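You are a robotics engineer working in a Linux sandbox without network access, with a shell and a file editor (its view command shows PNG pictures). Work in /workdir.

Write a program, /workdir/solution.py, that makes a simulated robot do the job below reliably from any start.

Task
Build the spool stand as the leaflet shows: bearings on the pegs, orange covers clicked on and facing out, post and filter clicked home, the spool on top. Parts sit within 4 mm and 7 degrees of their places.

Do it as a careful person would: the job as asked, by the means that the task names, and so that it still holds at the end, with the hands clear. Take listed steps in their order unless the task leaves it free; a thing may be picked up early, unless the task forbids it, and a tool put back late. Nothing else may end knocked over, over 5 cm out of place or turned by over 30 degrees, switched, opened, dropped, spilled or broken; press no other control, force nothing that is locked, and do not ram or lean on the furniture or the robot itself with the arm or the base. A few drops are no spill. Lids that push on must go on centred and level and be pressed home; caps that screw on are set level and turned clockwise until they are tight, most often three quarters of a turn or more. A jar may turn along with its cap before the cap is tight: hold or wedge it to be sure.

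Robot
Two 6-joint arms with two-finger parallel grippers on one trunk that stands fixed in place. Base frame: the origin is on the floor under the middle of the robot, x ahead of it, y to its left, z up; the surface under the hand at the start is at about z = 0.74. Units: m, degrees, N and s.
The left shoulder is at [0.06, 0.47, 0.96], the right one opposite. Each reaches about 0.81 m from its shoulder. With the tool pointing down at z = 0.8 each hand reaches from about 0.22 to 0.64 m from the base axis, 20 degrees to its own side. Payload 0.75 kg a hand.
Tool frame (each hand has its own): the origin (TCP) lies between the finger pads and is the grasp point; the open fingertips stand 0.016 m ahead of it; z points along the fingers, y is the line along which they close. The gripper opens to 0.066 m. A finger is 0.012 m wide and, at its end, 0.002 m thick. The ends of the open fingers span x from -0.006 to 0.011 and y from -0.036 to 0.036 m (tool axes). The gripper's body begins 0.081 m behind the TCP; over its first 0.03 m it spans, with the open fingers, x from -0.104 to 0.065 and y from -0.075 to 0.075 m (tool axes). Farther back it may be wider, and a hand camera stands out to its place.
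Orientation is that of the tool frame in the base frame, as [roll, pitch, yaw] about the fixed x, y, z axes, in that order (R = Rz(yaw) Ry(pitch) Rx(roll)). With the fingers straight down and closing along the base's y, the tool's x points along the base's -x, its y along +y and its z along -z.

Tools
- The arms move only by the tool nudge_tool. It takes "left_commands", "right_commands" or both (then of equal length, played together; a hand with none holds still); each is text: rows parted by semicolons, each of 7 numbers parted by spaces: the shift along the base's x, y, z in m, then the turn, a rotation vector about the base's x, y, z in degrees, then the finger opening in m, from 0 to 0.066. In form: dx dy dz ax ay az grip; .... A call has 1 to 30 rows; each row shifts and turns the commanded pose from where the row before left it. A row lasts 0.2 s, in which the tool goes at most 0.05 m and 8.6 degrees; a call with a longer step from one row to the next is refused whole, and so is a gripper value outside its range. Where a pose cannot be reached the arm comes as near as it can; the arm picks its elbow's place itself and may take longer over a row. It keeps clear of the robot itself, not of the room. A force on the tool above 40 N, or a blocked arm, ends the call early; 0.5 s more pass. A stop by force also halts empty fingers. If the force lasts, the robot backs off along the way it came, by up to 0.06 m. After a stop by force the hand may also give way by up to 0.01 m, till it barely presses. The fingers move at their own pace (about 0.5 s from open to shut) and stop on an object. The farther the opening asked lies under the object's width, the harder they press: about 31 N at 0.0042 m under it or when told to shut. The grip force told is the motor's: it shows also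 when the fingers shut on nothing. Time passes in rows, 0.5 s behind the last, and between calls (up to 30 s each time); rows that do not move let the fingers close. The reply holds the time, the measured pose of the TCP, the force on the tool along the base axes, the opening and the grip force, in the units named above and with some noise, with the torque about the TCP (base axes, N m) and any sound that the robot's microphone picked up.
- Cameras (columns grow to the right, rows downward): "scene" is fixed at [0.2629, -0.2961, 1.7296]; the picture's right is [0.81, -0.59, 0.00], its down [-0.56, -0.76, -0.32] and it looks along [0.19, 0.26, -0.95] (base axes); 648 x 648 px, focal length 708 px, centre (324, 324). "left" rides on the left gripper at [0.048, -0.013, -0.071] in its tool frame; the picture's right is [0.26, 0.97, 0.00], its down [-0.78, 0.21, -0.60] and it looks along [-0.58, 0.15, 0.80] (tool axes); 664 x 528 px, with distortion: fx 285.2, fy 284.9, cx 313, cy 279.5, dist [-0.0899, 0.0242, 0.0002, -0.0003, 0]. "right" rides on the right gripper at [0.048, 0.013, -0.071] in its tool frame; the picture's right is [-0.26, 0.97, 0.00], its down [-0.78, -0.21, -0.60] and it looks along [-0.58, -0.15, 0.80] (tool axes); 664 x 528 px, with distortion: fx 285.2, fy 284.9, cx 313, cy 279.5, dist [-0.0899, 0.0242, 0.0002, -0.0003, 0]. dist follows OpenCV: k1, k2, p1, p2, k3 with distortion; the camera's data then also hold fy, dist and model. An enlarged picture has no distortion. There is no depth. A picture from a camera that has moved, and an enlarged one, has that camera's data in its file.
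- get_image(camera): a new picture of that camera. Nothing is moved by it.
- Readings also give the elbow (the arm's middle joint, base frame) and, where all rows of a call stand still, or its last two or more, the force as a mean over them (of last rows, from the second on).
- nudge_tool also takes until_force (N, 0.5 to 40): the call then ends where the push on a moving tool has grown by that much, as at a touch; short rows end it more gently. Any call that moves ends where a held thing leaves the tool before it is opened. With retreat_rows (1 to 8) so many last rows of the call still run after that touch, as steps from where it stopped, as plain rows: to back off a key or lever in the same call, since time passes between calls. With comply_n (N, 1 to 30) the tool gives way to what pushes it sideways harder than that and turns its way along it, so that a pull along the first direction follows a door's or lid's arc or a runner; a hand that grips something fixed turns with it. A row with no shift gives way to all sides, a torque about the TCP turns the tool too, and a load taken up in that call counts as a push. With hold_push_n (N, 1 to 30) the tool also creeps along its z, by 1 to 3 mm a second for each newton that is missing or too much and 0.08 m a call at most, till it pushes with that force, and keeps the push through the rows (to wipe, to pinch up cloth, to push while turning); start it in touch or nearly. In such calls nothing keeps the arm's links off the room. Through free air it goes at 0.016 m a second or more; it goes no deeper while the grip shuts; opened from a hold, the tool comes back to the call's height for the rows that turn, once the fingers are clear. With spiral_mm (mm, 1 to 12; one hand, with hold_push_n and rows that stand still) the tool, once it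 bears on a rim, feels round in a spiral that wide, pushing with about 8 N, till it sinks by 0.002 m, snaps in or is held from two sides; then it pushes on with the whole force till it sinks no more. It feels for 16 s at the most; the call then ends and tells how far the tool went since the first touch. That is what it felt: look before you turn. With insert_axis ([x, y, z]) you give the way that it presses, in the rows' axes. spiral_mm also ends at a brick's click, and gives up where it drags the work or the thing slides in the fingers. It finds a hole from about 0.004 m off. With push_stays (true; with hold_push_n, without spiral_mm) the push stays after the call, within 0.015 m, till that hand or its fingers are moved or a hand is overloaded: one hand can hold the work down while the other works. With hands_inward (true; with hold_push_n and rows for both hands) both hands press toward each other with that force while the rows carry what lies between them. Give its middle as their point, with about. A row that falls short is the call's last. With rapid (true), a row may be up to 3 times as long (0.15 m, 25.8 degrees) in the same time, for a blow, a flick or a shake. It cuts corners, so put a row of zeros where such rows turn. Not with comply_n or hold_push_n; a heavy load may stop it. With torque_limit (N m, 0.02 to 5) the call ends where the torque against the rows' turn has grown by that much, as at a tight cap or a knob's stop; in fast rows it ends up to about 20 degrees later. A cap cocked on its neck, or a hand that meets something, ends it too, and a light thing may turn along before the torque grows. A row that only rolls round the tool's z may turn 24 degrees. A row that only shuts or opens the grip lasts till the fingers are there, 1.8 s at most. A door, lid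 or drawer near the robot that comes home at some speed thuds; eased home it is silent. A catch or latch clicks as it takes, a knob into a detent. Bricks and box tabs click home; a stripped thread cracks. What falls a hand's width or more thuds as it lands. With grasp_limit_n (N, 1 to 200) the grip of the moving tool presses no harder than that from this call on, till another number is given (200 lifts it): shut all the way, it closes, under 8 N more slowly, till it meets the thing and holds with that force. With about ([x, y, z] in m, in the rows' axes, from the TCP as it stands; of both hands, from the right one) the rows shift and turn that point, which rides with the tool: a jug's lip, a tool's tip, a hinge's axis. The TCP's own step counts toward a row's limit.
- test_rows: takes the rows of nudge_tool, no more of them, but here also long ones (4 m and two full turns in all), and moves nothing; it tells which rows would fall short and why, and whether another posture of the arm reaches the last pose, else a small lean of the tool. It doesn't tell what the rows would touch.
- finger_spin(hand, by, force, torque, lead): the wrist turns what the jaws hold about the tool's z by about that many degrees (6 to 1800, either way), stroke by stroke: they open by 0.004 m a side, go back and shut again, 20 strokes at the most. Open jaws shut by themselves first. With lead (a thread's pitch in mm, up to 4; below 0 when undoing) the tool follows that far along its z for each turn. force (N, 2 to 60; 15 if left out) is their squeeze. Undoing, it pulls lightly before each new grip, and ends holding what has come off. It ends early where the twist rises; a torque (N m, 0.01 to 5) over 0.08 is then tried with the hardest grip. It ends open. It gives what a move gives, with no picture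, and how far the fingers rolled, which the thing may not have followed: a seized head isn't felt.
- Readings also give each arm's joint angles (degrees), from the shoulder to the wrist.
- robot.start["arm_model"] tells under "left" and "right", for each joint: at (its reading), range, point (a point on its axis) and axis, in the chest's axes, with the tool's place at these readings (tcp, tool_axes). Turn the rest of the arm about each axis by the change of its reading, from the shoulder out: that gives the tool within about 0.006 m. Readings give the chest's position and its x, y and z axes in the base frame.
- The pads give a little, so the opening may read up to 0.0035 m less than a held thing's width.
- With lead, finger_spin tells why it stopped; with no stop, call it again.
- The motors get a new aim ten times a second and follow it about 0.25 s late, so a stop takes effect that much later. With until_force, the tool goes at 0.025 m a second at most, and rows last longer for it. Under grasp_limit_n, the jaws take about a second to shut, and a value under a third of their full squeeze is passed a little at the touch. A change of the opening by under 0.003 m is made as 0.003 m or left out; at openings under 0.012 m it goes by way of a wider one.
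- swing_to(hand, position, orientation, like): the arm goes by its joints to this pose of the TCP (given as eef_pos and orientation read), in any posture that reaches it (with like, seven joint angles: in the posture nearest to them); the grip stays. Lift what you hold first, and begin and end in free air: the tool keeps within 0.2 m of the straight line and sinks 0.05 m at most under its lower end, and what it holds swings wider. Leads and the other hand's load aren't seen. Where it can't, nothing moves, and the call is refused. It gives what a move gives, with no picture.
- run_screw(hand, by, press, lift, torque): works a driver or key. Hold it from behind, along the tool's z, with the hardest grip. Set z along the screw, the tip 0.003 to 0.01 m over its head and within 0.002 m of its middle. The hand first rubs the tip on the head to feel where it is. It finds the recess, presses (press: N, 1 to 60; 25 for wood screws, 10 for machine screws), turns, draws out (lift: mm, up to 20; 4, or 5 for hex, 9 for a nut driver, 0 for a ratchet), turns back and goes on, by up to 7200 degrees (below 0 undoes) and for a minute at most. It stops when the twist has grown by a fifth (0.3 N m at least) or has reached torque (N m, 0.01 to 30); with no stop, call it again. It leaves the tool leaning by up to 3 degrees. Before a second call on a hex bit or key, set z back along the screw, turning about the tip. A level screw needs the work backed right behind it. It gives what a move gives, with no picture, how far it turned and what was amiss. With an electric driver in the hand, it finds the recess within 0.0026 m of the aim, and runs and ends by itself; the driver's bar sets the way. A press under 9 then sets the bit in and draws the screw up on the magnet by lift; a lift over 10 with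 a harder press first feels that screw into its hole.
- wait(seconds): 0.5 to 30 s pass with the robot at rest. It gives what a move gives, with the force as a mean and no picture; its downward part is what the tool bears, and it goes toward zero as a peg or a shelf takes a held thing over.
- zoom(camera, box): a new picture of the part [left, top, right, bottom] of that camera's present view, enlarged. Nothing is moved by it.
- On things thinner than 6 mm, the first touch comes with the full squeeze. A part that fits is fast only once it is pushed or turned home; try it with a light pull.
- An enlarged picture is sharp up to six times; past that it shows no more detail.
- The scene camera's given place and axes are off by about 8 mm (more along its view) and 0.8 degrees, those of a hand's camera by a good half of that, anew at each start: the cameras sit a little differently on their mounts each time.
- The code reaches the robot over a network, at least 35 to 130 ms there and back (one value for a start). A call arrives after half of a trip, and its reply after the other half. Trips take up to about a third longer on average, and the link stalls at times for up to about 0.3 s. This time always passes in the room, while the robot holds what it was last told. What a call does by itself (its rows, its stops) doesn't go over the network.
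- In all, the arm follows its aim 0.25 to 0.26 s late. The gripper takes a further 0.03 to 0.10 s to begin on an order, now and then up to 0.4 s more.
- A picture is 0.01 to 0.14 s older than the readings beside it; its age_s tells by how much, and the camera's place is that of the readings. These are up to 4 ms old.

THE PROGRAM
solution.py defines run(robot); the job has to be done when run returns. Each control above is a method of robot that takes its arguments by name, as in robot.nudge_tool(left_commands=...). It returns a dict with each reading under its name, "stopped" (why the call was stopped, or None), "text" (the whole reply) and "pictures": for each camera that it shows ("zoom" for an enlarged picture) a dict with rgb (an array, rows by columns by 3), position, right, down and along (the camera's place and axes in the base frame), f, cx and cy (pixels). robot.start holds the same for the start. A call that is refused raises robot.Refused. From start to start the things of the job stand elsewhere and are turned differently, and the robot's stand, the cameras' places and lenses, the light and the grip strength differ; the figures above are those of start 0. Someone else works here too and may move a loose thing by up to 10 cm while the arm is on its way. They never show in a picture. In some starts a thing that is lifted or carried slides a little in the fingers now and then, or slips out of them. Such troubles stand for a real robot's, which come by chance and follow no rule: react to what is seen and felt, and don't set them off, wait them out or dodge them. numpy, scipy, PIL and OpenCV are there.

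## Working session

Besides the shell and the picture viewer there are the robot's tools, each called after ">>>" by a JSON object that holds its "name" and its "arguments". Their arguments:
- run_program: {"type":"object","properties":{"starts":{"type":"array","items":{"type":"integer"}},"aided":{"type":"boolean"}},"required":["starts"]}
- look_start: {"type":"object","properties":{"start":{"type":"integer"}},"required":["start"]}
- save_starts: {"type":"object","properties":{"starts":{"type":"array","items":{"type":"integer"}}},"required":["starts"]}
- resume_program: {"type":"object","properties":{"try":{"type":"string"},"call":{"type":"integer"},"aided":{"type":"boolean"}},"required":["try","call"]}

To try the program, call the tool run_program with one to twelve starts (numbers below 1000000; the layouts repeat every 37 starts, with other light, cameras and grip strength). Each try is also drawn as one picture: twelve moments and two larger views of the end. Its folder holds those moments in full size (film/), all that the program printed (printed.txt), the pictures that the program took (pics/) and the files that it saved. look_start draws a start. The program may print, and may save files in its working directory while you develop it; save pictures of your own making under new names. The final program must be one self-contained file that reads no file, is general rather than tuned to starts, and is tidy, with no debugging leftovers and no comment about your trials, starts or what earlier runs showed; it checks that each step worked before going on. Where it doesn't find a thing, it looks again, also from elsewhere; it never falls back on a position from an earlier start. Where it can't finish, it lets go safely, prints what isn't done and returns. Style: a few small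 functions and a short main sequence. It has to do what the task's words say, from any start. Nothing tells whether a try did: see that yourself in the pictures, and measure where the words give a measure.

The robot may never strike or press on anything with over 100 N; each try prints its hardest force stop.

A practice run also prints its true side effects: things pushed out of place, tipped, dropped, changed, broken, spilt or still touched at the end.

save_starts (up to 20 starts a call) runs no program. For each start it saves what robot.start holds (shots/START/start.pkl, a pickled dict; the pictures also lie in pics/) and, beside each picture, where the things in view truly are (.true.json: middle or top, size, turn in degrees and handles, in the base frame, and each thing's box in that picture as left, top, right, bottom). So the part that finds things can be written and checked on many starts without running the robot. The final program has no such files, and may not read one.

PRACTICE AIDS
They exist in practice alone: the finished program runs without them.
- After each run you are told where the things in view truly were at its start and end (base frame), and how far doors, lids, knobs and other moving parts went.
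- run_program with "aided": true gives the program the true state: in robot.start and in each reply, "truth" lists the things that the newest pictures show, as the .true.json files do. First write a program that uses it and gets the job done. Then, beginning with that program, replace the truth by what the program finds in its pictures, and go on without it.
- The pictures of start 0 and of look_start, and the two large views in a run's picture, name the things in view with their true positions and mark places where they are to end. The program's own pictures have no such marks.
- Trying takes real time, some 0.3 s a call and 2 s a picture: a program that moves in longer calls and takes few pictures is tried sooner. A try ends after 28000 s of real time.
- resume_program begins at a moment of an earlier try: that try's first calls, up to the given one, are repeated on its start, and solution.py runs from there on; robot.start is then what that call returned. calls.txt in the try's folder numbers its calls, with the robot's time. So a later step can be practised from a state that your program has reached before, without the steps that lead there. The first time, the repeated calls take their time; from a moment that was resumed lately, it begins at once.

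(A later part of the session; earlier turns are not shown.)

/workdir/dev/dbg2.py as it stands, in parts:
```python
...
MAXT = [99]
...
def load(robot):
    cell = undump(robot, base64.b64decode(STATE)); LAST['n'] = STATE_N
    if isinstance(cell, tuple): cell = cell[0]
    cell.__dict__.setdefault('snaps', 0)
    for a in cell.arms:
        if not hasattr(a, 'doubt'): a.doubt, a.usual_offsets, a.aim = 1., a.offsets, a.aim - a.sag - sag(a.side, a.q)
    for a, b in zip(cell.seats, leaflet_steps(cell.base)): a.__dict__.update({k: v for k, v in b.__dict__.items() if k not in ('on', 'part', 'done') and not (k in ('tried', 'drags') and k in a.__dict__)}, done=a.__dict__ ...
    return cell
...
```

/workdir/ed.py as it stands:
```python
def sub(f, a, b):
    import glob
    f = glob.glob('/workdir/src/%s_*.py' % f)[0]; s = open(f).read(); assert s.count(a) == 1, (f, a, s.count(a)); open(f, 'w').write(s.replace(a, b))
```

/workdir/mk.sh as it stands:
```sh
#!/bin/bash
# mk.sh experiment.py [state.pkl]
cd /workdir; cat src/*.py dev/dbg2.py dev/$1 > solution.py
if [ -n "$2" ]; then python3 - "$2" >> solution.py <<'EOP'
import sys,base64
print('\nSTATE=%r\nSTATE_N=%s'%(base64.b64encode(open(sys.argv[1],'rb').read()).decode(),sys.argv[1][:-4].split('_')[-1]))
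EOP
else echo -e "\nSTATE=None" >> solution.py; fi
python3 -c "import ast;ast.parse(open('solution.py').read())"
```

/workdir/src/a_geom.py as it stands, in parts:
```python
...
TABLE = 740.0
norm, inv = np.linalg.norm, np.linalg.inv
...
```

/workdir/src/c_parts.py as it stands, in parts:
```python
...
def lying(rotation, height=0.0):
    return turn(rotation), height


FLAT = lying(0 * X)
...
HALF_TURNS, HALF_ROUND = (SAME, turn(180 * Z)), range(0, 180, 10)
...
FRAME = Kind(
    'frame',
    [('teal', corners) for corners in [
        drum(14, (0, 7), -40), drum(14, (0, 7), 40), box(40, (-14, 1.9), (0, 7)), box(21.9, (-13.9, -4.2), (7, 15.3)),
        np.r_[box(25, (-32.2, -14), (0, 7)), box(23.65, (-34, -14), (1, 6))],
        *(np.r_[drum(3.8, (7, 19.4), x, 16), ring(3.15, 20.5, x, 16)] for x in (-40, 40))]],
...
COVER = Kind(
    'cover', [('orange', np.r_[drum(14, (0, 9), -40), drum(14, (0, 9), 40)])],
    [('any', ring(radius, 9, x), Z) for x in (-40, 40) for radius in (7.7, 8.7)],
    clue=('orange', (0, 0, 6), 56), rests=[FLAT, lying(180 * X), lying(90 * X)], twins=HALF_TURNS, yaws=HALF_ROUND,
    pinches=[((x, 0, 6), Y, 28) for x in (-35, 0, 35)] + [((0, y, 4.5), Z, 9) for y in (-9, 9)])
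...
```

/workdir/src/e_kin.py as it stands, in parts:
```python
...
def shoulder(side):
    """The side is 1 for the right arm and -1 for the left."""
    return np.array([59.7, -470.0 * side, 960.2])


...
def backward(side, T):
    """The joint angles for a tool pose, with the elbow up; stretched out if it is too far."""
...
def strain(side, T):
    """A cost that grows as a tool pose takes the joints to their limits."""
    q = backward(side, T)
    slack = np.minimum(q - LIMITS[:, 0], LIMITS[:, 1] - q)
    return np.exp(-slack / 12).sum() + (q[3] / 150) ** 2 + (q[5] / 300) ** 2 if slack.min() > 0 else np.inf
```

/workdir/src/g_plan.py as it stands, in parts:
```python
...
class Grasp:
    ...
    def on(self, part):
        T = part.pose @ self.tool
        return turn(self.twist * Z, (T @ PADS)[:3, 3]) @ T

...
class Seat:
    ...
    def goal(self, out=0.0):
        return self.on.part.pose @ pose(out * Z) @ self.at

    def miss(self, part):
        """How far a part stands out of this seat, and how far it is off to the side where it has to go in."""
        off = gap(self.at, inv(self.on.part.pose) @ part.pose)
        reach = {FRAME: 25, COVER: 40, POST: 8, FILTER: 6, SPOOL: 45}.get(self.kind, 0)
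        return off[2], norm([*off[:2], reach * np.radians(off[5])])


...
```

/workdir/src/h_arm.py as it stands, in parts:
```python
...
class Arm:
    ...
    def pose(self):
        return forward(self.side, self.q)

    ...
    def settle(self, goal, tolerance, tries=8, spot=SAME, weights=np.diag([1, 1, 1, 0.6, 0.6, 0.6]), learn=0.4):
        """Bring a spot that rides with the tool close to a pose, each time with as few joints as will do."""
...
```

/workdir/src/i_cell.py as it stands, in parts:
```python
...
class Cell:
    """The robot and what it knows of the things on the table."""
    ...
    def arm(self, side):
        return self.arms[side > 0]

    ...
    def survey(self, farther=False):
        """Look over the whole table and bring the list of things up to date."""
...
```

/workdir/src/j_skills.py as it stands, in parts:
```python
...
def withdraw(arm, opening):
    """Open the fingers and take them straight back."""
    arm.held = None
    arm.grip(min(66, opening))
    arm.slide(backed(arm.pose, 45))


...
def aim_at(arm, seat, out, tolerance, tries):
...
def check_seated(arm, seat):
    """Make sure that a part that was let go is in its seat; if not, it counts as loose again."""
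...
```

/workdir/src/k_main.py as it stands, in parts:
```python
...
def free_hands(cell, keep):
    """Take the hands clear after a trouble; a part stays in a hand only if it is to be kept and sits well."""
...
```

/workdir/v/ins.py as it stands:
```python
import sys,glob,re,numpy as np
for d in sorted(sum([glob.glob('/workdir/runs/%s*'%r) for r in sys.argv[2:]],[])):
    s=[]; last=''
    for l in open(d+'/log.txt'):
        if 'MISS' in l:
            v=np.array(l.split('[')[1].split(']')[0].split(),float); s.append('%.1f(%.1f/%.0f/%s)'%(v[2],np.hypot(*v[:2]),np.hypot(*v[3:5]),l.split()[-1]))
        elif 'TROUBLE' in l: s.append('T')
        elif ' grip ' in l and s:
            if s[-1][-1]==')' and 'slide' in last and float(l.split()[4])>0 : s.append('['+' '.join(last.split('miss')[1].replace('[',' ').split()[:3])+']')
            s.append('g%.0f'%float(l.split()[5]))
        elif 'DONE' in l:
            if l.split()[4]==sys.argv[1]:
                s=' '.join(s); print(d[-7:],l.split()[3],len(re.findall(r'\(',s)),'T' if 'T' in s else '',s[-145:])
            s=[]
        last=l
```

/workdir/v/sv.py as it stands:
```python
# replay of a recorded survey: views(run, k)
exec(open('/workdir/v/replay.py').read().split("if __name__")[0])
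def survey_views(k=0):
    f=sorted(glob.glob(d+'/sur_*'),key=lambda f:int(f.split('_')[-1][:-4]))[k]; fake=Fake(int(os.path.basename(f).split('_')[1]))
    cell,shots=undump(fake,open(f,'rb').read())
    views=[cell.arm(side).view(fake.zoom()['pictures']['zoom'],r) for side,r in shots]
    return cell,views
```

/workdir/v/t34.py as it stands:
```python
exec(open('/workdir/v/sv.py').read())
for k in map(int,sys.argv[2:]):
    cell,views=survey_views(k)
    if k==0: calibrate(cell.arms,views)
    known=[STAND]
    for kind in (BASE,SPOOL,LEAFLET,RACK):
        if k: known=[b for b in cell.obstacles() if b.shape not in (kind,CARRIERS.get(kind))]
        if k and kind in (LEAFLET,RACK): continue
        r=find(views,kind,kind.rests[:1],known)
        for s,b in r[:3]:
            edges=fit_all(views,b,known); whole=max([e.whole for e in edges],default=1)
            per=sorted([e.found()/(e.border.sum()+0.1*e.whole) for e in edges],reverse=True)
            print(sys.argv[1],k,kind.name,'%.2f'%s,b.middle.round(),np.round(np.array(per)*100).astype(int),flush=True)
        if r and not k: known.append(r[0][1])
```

View /workdir/v/a.png

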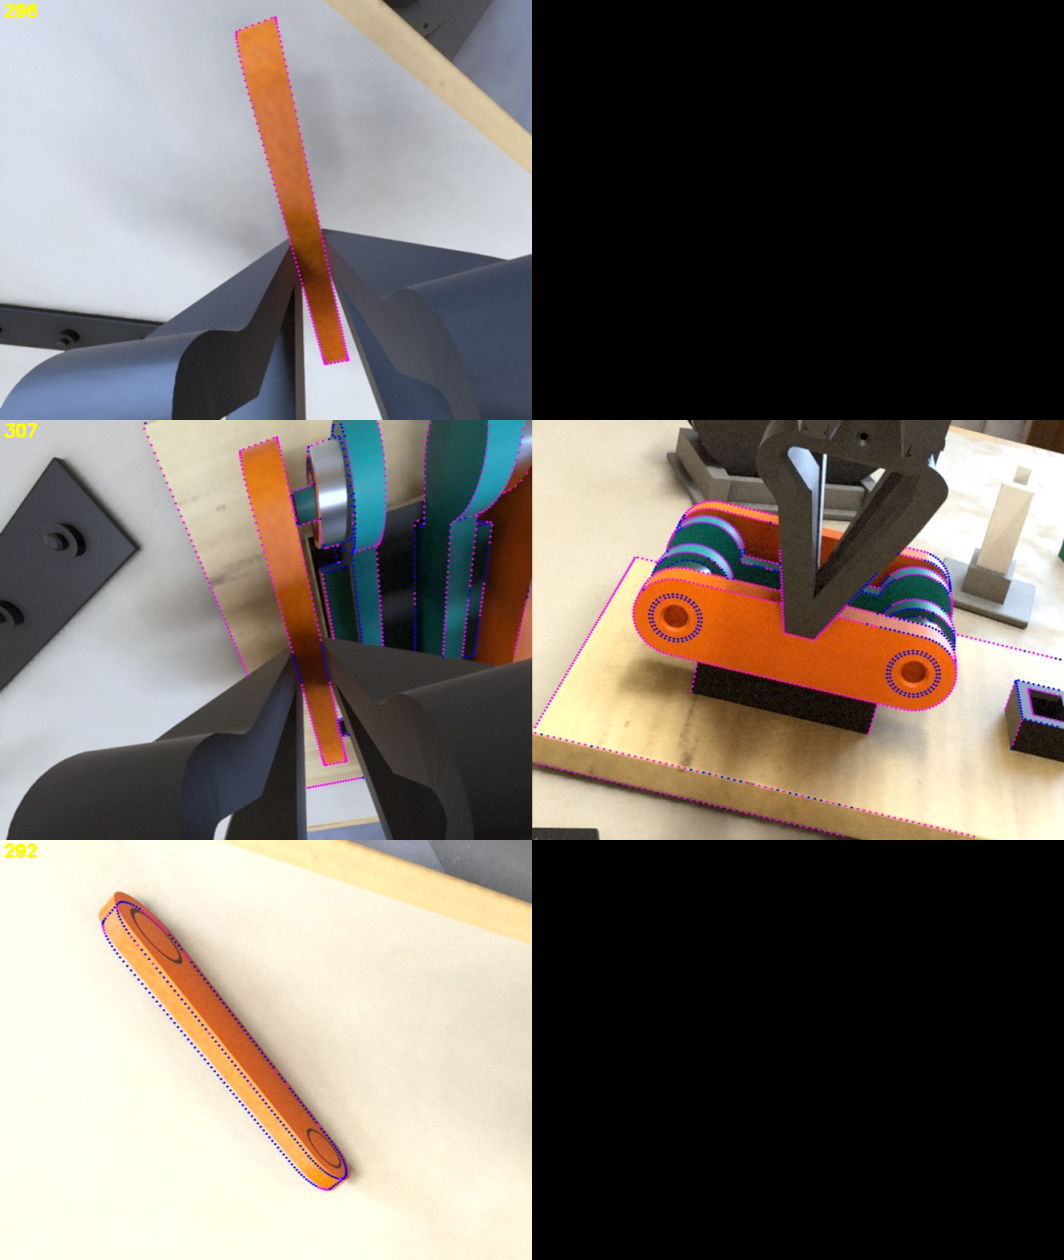

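```bash
cd /workdir && python3 v/ins.py cover 043 040 039 038 2>/dev/null | cut -c1-175; cat v/t34a.txt v/t34b.txt | cut -c1-120 | head -70
```

```text
start14 4 8  12.4(0.5/1/92) 7.5(2.6/1/92) 5.3(0.4/1/92) 4.3(0.8/3/91) 3.2(0.2/3/89) 1.9(0.2/1/90) 1.8(0.3/1/90) g22 2.3(0.3/0/92) g24 g37
start14 7 23  5/1/91) 4.9(0.6/0/91) 3.8(0.9/1/91) 3.7(0.8/2/90) 3.6(0.8/1/91) 4.7(1.1/2/93) 3.5(0.7/2/90) 1.7(0.5/0/91) 1.3(0.4/0/91) g22 1.7(0.3/1/93) g24 g37
start15 4 14  2/1/92) 3.3(0.2/1/92) 3.4(0.4/3/90) 4.3(0.6/0/91) 3.8(0.7/3/89) 3.4(1.1/0/89) 3.3(1.0/0/90) 2.5(0.6/1/90) 1.4(0.4/0/91) g22 2.2(0.4/0/93) g24 g37
start15 7 9  11.6(1.1/1/92) 8.1(0.7/0/92) 5.3(0.5/1/92) 4.0(1.3/2/91) 3.9(1.4/2/89) 1.3(0.2/0/90) 1.7(0.2/1/90) 1.5(0.1/0/89) g22 1.9(0.3/0/93) g23 g37
start16 4 9  12.9(0.7/2/92) 8.6(0.7/0/93) 7.5(0.5/1/92) 5.6(0.5/0/92) 4.0(0.6/1/92) 3.8(0.1/2/91) 1.3(0.2/1/93) 1.4(0.2/1/93) g22 2.4(0.1/1/94) g23 g37
start16 7 11  5/0/92) 5.5(0.4/0/92) 5.0(0.5/0/92) 3.2(0.4/1/92) 3.0(0.4/2/91) 3.8(1.0/2/90) 3.9(0.4/2/88) 2.0(0.2/1/87) 1.8(0.2/1/87) g22 1.6(0.3/1/92) g23 g37
start17 4 10  5/0/93) 8.6(0.4/0/93) 5.9(0.3/1/92) 5.1(0.5/1/92) 5.1(0.3/1/92) 3.9(0.8/1/92) 3.3(0.8/2/91) 2.0(0.1/1/91) 1.4(0.1/0/92) g22 1.8(0.3/1/93) g24 g37
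start17 7 7  11.8(2.6/1/93) 8.1(0.2/0/93) 5.8(0.2/1/93) 4.4(0.3/1/93) 1.9(0.1/1/93) 1.3(0.4/1/93) g22 2.2(0.4/1/93) g24 g37
_start3 4 29  6/1/90) 4.3(0.4/0/91) 3.8(0.6/1/90) 3.9(0.9/1/90) 3.9(1.0/1/91) 5.1(1.3/1/91) 3.5(0.7/1/91) 2.4(0.4/1/90) 1.7(0.4/0/91) g22 2.5(0.6/2/92) g23 g37
_start5 4 8  9.6(2.4/0/92) 7.3(0.4/0/92) 5.1(1.3/1/92) 3.6(0.7/0/92) 1.7(0.2/1/92) 1.9(0.3/0/92) 1.9(0.3/0/92) g22 2.6(0.6/4/92) g23 g37
_start6 4 11  9/0/92) 5.4(0.7/0/93) 5.7(2.6/1/92) 6.0(0.7/1/92) 4.6(2.3/3/90) 4.3(0.8/1/92) 3.7(1.1/2/90) 1.6(0.3/0/90) 1.3(0.3/1/90) g22 2.2(0.3/1/92) g23 g37
_start6 7 7  11.1(0.9/1/93) 8.3(0.7/0/93) 5.7(0.7/1/93) 3.8(0.6/1/92) 1.7(0.4/0/93) 1.6(0.3/0/93) g22 2.1(0.3/1/93) g23 g37
_start7 4 6  9.3(1.8/1/90) 5.6(0.5/0/90) 3.1(0.2/3/87) 1.4(0.3/0/88) 1.4(0.4/0/88) g22 2.7(0.1/0/92) g24 g37
_start7 7 10  2/0/93) 8.2(0.4/0/93) 5.3(0.6/1/92) 4.4(0.4/1/92) 4.3(0.4/1/92) 3.7(0.4/2/91) 2.8(0.1/2/90) 1.4(0.4/0/90) 1.3(0.5/0/90) g22 1.4(0.5/0/92) g24 g37
_start0 4 13  4/1/92) 8.4(0.6/1/92) 6.2(0.2/1/93) 4.6(0.4/2/92) 4.0(0.4/2/92) 3.6(0.6/3/91) 2.7(0.4/2/90) 2.4(0.1/1/91) 1.6(0.4/0/92) g22 1.6(0.1/0/93) g23 g37
_start0 7 11  0/1/92) 6.9(0.6/1/92) 5.5(2.3/3/90) 4.6(1.7/1/90) 4.5(0.9/0/91) 3.6(1.2/1/90) 3.7(1.3/2/89) 1.4(0.7/1/89) 1.5(0.4/1/89) g22 2.0(0.3/0/93) g23 g37
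start12 4 13  6/1/92) 4.0(2.1/3/90) 5.2(0.6/0/91) 3.3(0.7/0/91) 3.0(0.9/1/90) 3.0(0.9/0/90) 3.6(0.5/2/92) 2.3(0.6/1/91) 1.9(0.6/0/91) g22 2.1(0.5/1/93) g23 g37
start12 7 7 T T g40 g40 g66 g66 g27 g8 g40 12.3(0.7/1/92) 8.0(0.1/0/92) 5.3(0.5/0/92) 2.8(0.1/1/91) 1.4(0.3/0/91) 1.4(0.5/0/91) g22 1.8(0.5/1/92) g23 g37
start14 4 9  10.1(1.0/1/91) 8.6(0.7/0/91) 7.3(1.2/1/91) 5.7(0.7/1/92) 4.7(0.6/1/92) 4.0(1.4/3/90) 1.8(0.3/1/91) 1.7(0.5/1/90) g22 2.0(0.4/0/92) g24 g37
start14 7 10  9/2/93) 8.9(0.9/1/93) 7.0(2.0/0/93) 5.5(0.9/0/93) 4.6(0.1/1/93) 3.5(0.4/1/93) 2.7(0.1/1/93) 2.2(0.4/1/93) 2.2(0.4/1/94) g22 2.2(0.5/0/92) g23 g37
start15 4 10 T /2/93) 10.1(0.5/0/93) 8.3(0.9/0/93) 5.9(1.0/1/92) 3.7(1.3/0/93) 3.6(0.6/1/92) 2.7(0.5/0/92) 2.5(0.5/1/92) 2.5(0.6/0/93) g22 2.7(0.6/1/92) g24 g37
start15 7 10  9/0/92) 8.2(0.6/1/92) 6.8(0.9/0/92) 5.0(1.4/0/92) 3.2(0.4/1/92) 3.0(0.1/3/90) 2.7(0.4/1/92) 1.7(0.2/0/92) 1.4(0.3/0/92) g22 1.7(0.3/1/93) g23 g37
start17 4 8  12.3(3.5/1/92) 9.1(0.6/0/92) 6.4(0.3/0/92) 4.4(0.3/1/92) 3.4(0.4/3/91) 2.0(0.1/1/92) 1.3(0.3/1/92) g22 1.8(0.2/1/94) g24 g37
start17 7 9  10.1(1.9/1/93) 8.3(0.3/0/93) 7.8(0.8/1/93) 5.6(0.9/1/93) 4.1(0.5/2/93) 3.0(0.2/1/92) 1.7(0.5/1/92) 1.4(0.4/1/93) g22 2.0(0.1/0/93) g24 g37
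start18 4 7  10.8(1.2/1/93) 7.3(0.5/1/93) 5.2(0.3/0/93) 3.3(0.5/0/93) 2.3(0.1/1/93) 1.5(0.5/0/94) g22 1.9(0.5/0/93) g23 g37
start18 7 8  13.1(5.0/0/92) 7.1(1.0/1/92) 6.4(0.5/0/92) 4.1(0.5/0/93) 3.4(0.5/3/90) 1.4(0.1/0/90) 1.4(0.1/0/89) g22 1.8(0.3/0/93) g24 g37
start19 4 9  10.9(0.4/2/93) 8.5(0.9/1/92) 6.4(1.3/2/92) 5.3(0.7/1/92) 3.5(0.8/2/92) 3.0(0.2/2/90) 2.3(0.1/1/90) 2.0(0.1/1/90) g22 2.3(0.2/0/93) g23 g37
_start3 4 41 T 5/0/94) 4.9(1.1/0/93) 3.6(0.5/2/91) 3.3(0.3/1/91) 3.3(0.3/1/90) 4.0(1.0/1/91) 2.8(0.4/1/91) 1.6(0.2/0/91) 1.6(0.2/0/91) g22 1.9(0.4/0/93) g23 g37
_start5 4 8  9.9(1.0/0/90) 8.9(1.4/0/90) 4.3(1.5/1/89) 3.8(0.7/3/87) 3.5(0.8/0/87) 2.1(0.2/1/89) 1.4(0.4/0/89) g22 1.9(0.4/1/93) g23 g37
_start5 7 8  9.9(1.2/1/92) 8.0(0.8/1/93) 6.2(1.1/0/93) 4.2(0.4/0/92) 3.6(0.1/3/90) 1.4(0.4/0/91) 1.4(0.4/0/91) g22 2.0(0.5/0/92) g23 g37
_start6 4 8  12.2(1.9/1/92) 7.8(0.4/0/92) 5.1(1.6/0/92) 5.7(0.2/0/92) 4.4(0.1/0/93) 2.0(0.1/1/93) 1.3(0.1/1/93) g22 2.1(0.2/0/92) g23 g37
_start6 7 8  13.5(4.0/1/92) 8.4(0.4/0/92) 5.0(0.7/1/92) 3.1(0.3/1/92) 2.9(0.2/2/92) 1.6(0.3/1/93) 1.4(0.4/0/93) g22 1.6(0.4/1/93) g23 g37
   0    16 offsets [ 1.5  0.  -0.1 -3.8  0.5 -4.5] [-0.6 -0.  -0.3 -0.1  2.9 -1. ]
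   0    24   find base 1 0.79[ 527. -177.  758.] 0.27[ 750. -115.  758.] 0.23[ 719. -244.  758.] 0.23[757. -30. 758.] 0.
043_start0 0 base 0.79 [ 527. -177.  758.] [85 85 82 78 57 48 39]
043_start0 0 base 0.27 [ 752. -115.  758.] [38 37 30 25 24 18 17 17 16]
043_start0 0 base 0.23 [ 718. -244.  758.] [33 26 25 21 19 14 13]
   0    27   find spool 1 0.63[ 500. -366.  817.]
043_start0 0 spool 0.63 [ 500. -366.  817.] [75 68 59 59 50]
   0    32   find leaflet 1 0.57[764. -92. 872.] 0.20[729.  65. 872.]
043_start0 0 leaflet 0.57 [766. -92. 872.] [68 61 59 56 55 52 52 47 35 19]
043_start0 0 leaflet 0.20 [729.  65. 872.] [24 23 22 20 16 16 16 15  4]
   0    33   find rack 1 0.70[486. 169. 746.]
043_start0 0 rack 0.70 [486. 169. 746.] [73 72 70 70 57 44]
   0    44   find base 1 0.84[ 527. -176.  758.]
043_start0 1 base 0.84 [ 527. -176.  758.] [85 84 83 78 78 78 75 55 51 49 45  7]
   0    14 offsets [ 0.4  0.   0.1 -1.2 -2.2 -3.8] [ 0.3  0.1 -0.3 -2.8 -0.3  1.1]
   0    20   find base 1 0.72[ 423. -234.  758.] 0.39[ 799. -263.  758.] 0.33[ 459. -234.  758.] 0.24[ 758. -348.  758.]
043_start18 0 base 0.72 [ 423. -234.  758.] [84 79 71 67 62 32 19 18]
043_start18 0 base 0.39 [ 799. -263.  758.] [52 47 39 37 37 33 19  1  0]
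043_start18 0 base 0.33 [ 459. -234.  758.] [45 38 35 25 18 14  5  2]
   0    22   find spool 1 0.57[ 605. -430.  817.]
043_start18 0 spool 0.57 [ 605. -430.  817.] [75 69 52 51]
   0    25   find leaflet 1 0.55[ 812. -192.  872.] 0.17[820. -37. 872.]
043_start18 0 leaflet 0.55 [ 816. -194.  872.] [60 56 55 53 52 49 44 44 34]
043_start18 0 leaflet 0.17 [818. -36. 872.] [28 25 20 16 15 14 10  6  4  2]
   0    27   find rack 1 0.72[562.  45. 746.] 0.55[565.  26. 746.] 0.37[ 235. -424.  746.] 0.34[238. -56. 746.] 0.25[ 22
043_start18 0 rack 0.72 [562.  45. 746.] [73 70 70 69 68 66 57 49 25]
043_start18 0 rack 0.55 [565.  26. 746.] [61 60 58 57 52 49 37 34  2]
043_start18 0 rack 0.37 [ 235. -424.  746.] [51 47 27]
   0    32   find base 1 0.69[ 424. -233.  758.]
043_start18 3 base 0.69 [ 424. -233.  758.] [80 72 71 65 54 49  4]
   0    34   find spool 1 0.56[ 605. -430.  817.]
043_start18 3 spool 0.56 [ 605. -430.  817.] [72 67 50 50]
```

```bash
cd /workdir && python3 - <<'EOF'
from ed import sub
sub('c', "rests=[FLAT, lying(180 * X), lying(90 * X)], twins=HALF_TURNS, yaws=HALF_ROUND,", "rests=[lying(a * X) for a in (0, 180, 90, -90)], twins=HALF_TURNS, yaws=HALF_ROUND,")
sub('g', "spot[2] < TABLE + 45", "spot[2] < TABLE + 55")
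sub('g', "pose(15.45 * Z), 5, 2.6, 1)", "pose(15.45 * Z), 5, 2.1, 1)")
sub('g', '''def access(side''', '''def unsteadiness(side, T):
    """A cost of fine work with the arm stretched or the wrist nearly straight."""
    return max(0, norm((T[:3, 3] - shoulder(side))[:2]) - 600) / 40 + max(0, 40 - backward(side, T)[4]) / 15


def access(side''')
sub('g', "return (access(side, end, grasp.width + 6, obstacles) + 0.3 * strain(side, start)\n", "return (access(side, end, grasp.width + 6, obstacles) + 0.3 * strain(side, start) + unsteadiness(side, end)\n")
sub('j', '''def aim_at(arm, seat, out, tolerance, tries):
    lever = max(0.4, np.radians(seat.kind.radius))
    way = seat.on.part.pose[:3, 2]
    weights = np.diag([1, 1, 1, lever, lever, lever])
    weights[:3, :3] -= 0.5 * np.outer(way, way)
    lifted = max(0, seat.on.miss(seat.on.part)[0] - 0.7) if seat.on.kind is FRAME else 0
    arm.settle(pose(-lifted * Z) @ seat.goal(out), tolerance, tries, inv(arm.grasp.tool), weights, 0.4 if max(out, seat.miss(arm.held)[0]) > seat.depth + 0.4 else 0.1)
''', '''def aim_at(arm, seat, out, tolerance, tries):
    """Settle the held part in line with its seat and this far out of it."""
    way = seat.on.part.pose[:3, 2]
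    weights = np.diag([1, 1, 1] + 3 * [max(0.4, np.radians(seat.kind.radius))])
    weights[:3, :3] -= 0.5 * np.outer(way, way)
    weights[3:, 3:] += 1.2 * (seat.kind is COVER) * np.outer(way, way)
    lifted = max(0, seat.on.miss(seat.on.part)[0] - 0.7) if seat.on.kind is FRAME else 0
    free = max(out, seat.miss(arm.held)[0]) > seat.depth + 0.4
    arm.settle(pose(-lifted * Z) @ seat.goal(out), tolerance, tries, inv(arm.grasp.tool), weights, 0.4 if free else 0.1)
''')
sub('j', "max(-2, out - max(2.5, seat.depth - out))", "max(-2, out - max(2.5, step / 5, seat.depth - out))")
EOF
grep -v "find\|offsets" v/t34a.txt v/t34b.txt -h | grep -v "leaflet\|rack" | sort -k3,3 -k4,4r | cut -c1-120
```

```text
043_start0 1 base 0.84 [ 527. -176.  758.] [85 84 83 78 78 78 75 55 51 49 45  7]
043_start0 0 base 0.79 [ 527. -177.  758.] [85 85 82 78 57 48 39]
043_start19 0 base 0.76 [ 500. -163.  758.] [84 82 82 74 60 42 32]
043_start18 0 base 0.72 [ 423. -234.  758.] [84 79 71 67 62 32 19 18]
043_start12 0 base 0.70 [ 486. -215.  758.] [78 71 70 69 68 46 28]
043_start19 3 base 0.70 [ 503. -167.  758.] [75 70 70 67 59 46 44]
043_start18 3 base 0.69 [ 424. -233.  758.] [80 72 71 65 54 49  4]
043_start19 1 base 0.69 [ 498. -164.  758.] [79 72 72 63 57 44 29]
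043_start18 0 base 0.39 [ 799. -263.  758.] [52 47 39 37 37 33 19  1  0]
043_start19 3 base 0.37 [ 530. -197.  758.] [42 40 39 37 35 26  8]
043_start18 0 base 0.33 [ 459. -234.  758.] [45 38 35 25 18 14  5  2]
043_start0 0 base 0.27 [ 752. -115.  758.] [38 37 30 25 24 18 17 17 16]
043_start19 3 base 0.24 [507. -61. 758.] [32 28 27 25 19 19 16  8  0]
043_start0 0 base 0.23 [ 718. -244.  758.] [33 26 25 21 19 14 13]
043_start12 0 base 0.23 [ 756. -210.  758.] [37 24 23 21 21 20 15]
043_start19 0 base 0.23 [ 649. -268.  758.] [35 24 21 21 14  4]
043_start12 0 base 0.22 [ 705. -349.  758.] [31 27 21 19 17  5]
043_start19 0 base 0.19 [490. -17. 758.] [30 23 23 20 18 15 11  5  1  0]
043_start19 1 base 0.19 [490. -18. 758.] [30 26 20 19 16 15  9  4  1  0]
043_start19 1 base 0.13 [506. -51. 758.] [24 20 17 10  6  6  5  5  1  0]
043_start0 1 spool 0.69 [ 500. -365.  817.] [76 68 66 61 59 58 56 44 44 24]
043_start12 0 spool 0.64 [ 441. -408.  817.] [77 63 63 47 43]
043_start0 0 spool 0.63 [ 500. -366.  817.] [75 68 59 59 50]
043_start19 1 spool 0.63 [ 443. -325.  817.] [73 67 62 61 58]
043_start19 3 spool 0.63 [ 447. -329.  817.] [75 67 63 62 53]
043_start19 0 spool 0.62 [ 443. -325.  817.] [70 67 65 56 55]
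043_start18 0 spool 0.57 [ 605. -430.  817.] [75 69 52 51]
043_start18 3 spool 0.56 [ 605. -430.  817.] [72 67 50 50]
043_start12 0 spool 0.23 [ 448. -449.  817.] [30 26 24  9  0]
043_start19 0 spool 0.17 [ 442. -306.  817.] [31 22 21 14  7]
043_start19 3 spool 0.14 [ 414. -330.  817.] [22 21 15  8  1]
043_start19 3 spool 0.14 [ 445. -301.  817.] [35 10 10  8  4]
043_start19 0 spool 0.13 [ 414. -318.  817.] [20 20 11  8  7]
043_start19 1 spool 0.13 [ 413. -317.  817.] [22 17 12  9  7]
043_start19 1 spool 0.13 [ 440. -296.  817.] [28 16 10  9  8]
```

```bash
cd /workdir && pkill -f t34.py; sleep 1; pkill -f t34.py; sleep 1; for i in 1 2 3 4 5; do pkill -f t34.py; sleep .5; done; python3 - <<'EOF'
from ed import sub
sub('c', "clue=('black', (0, 0, 28), 62), rests=[lying(0 * X, 3.5)], spacing=2)", "clue=('black', (0, 0, 28), 62), rests=[lying(0 * X, 3.5)], sure=0.5, spacing=2)")
EOF
cat dev/m8.py; cat > dev/e32.py <<'EOF'
MAXT[0] = 8
_run0 = experiment
def experiment(robot):
    global STATE
    if robot.start['t'] < 5:
        STATE = None
        return _run0(robot)
    cell = Cell(robot); seat = cell.seats[7]; arm = cell.arms[1]
    seat.part = arm.held; withdraw(arm, 22)
    try: check_seated(arm, seat)
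    except Trouble: free_hands(cell, 1); cell.survey()
    Cell.__new__ = lambda cls, robot=None: cell
    Cell.__init__ = lambda s, robot: None
    _run0(robot)
EOF
./mk.sh e32.py runs/043_start19/state_in7_743.pkl; python3 - <<'EOF'
import pickle
s=pickle.load(open('/workdir/shots/'+sorted(__import__('os').listdir('/workdir/shots'))[0]+'/start.pkl','rb')); print(s['t'], list(s)[:8])
EOF
pgrep -f t34
```

```text
MAXT[0] = 8
0.0 ['stopped', 'text', 't', 'left_eef_pos', 'left_orientation', 'left_ft_force', 'left_moment', 'left_width']
```

>>> {"name": "resume_program", "arguments": {"try": "043_start19", "call": 743, "aided": true}}

```text
start 19: the program ran to its end; ended at 2190 s after 487 calls; force stops 0; side effects: none; picture: runs/044_start19/film.png
truly, at the start (base frame, m): stand base middle [0.495, -0.168, 0.756], turned 179.0 degrees; roller frame middle [0.403, 0.136, 0.75], turned -80.0 degrees; ball bearing middle [0.526, 0.184, 0.755], turned -96.0 degrees; ball bearing middle [0.52, 0.132, 0.755], turned -96.0 degrees; roller frame middle [0.255, 0.28, 0.75], turned -85.0 degrees; ball bearing middle [0.515, 0.08, 0.755], turned -96.0 degrees; ball bearing middle [0.509, 0.029, 0.755], turned -96.0 degrees; small spool middle [0.436, -0.328, 0.817], turned -4.0 degrees; frame cover middle [0.278, 0.112, 0.744], turned -106.0 degrees; frame cover middle [0.3, -0.098, 0.744], turned -173.0 degrees; guide post middle [0.305, -0.195, 0.78], turned -95.0 degrees; dust filter middle [0.384, -0.46, 0.751], turned 125.0 degrees; bearing rack middle [0.517, 0.106, 0.748], turned -96.0 degrees; post holder middle [0.305, -0.195, 0.749], turned -95.0 degrees; spool chock middle [0.436, -0.328, 0.75], turned -94.0 degrees; leaflet middle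 [0.698, -0.12, 0.873], turned -91.0 degrees
truly, at the end (base frame, m): stand base middle [0.492, -0.169, 0.756], turned 178.0 degrees; roller frame middle [0.47, -0.191, 0.779], turned -92.0 degrees; ball bearing middle [0.47, -0.151, 0.789], turned -95.0 degrees; ball bearing middle [0.467, -0.231, 0.789], turned 95.0 degrees; roller frame middle [0.512, -0.192, 0.779], turned 88.0 degrees; ball bearing middle [0.512, -0.232, 0.789], turned -87.0 degrees; ball bearing middle [0.514, -0.152, 0.789], turned -90.0 degrees; small spool middle [0.492, -0.192, 0.859], turned 95.0 degrees; frame cover middle [0.522, -0.193, 0.788], turned 88.0 degrees; frame cover middle [0.46, -0.191, 0.788], turned 88.0 degrees; guide post middle [0.494, -0.096, 0.79], turned 179.0 degrees; dust filter middle [0.494, -0.096, 0.831], turned 178.0 degrees; spool chock middle [0.436, -0.328, 0.75], turned -94.0 degrees; red tape gun middle [0.414, 0.549, 0.769], turned 10.0 degrees; post holder middle [0.305, -0.195, 0.749], turned -95.0 degrees
truly, parts that move: brown carton right wall turns from 90 (shut) to 0 (open) degrees: 2 at the start, 2 to 2 on the way, 2 at the end; brown carton right top flap turns from 90 (shut) to 0 (open) degrees: -0 at the start, -0 to -0 on the way, -0 at the end; brown carton right bottom flap turns from 90 (shut) to 0 (open) degrees: -0 at the start, -0 to -0 on the way, -0 at the end
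Trying again: the cover had to be dragged within reach first.
Trying again: the cover is not where it was.
Trying again: the cover had to be dragged within reach first.
The spool stand is built.
```

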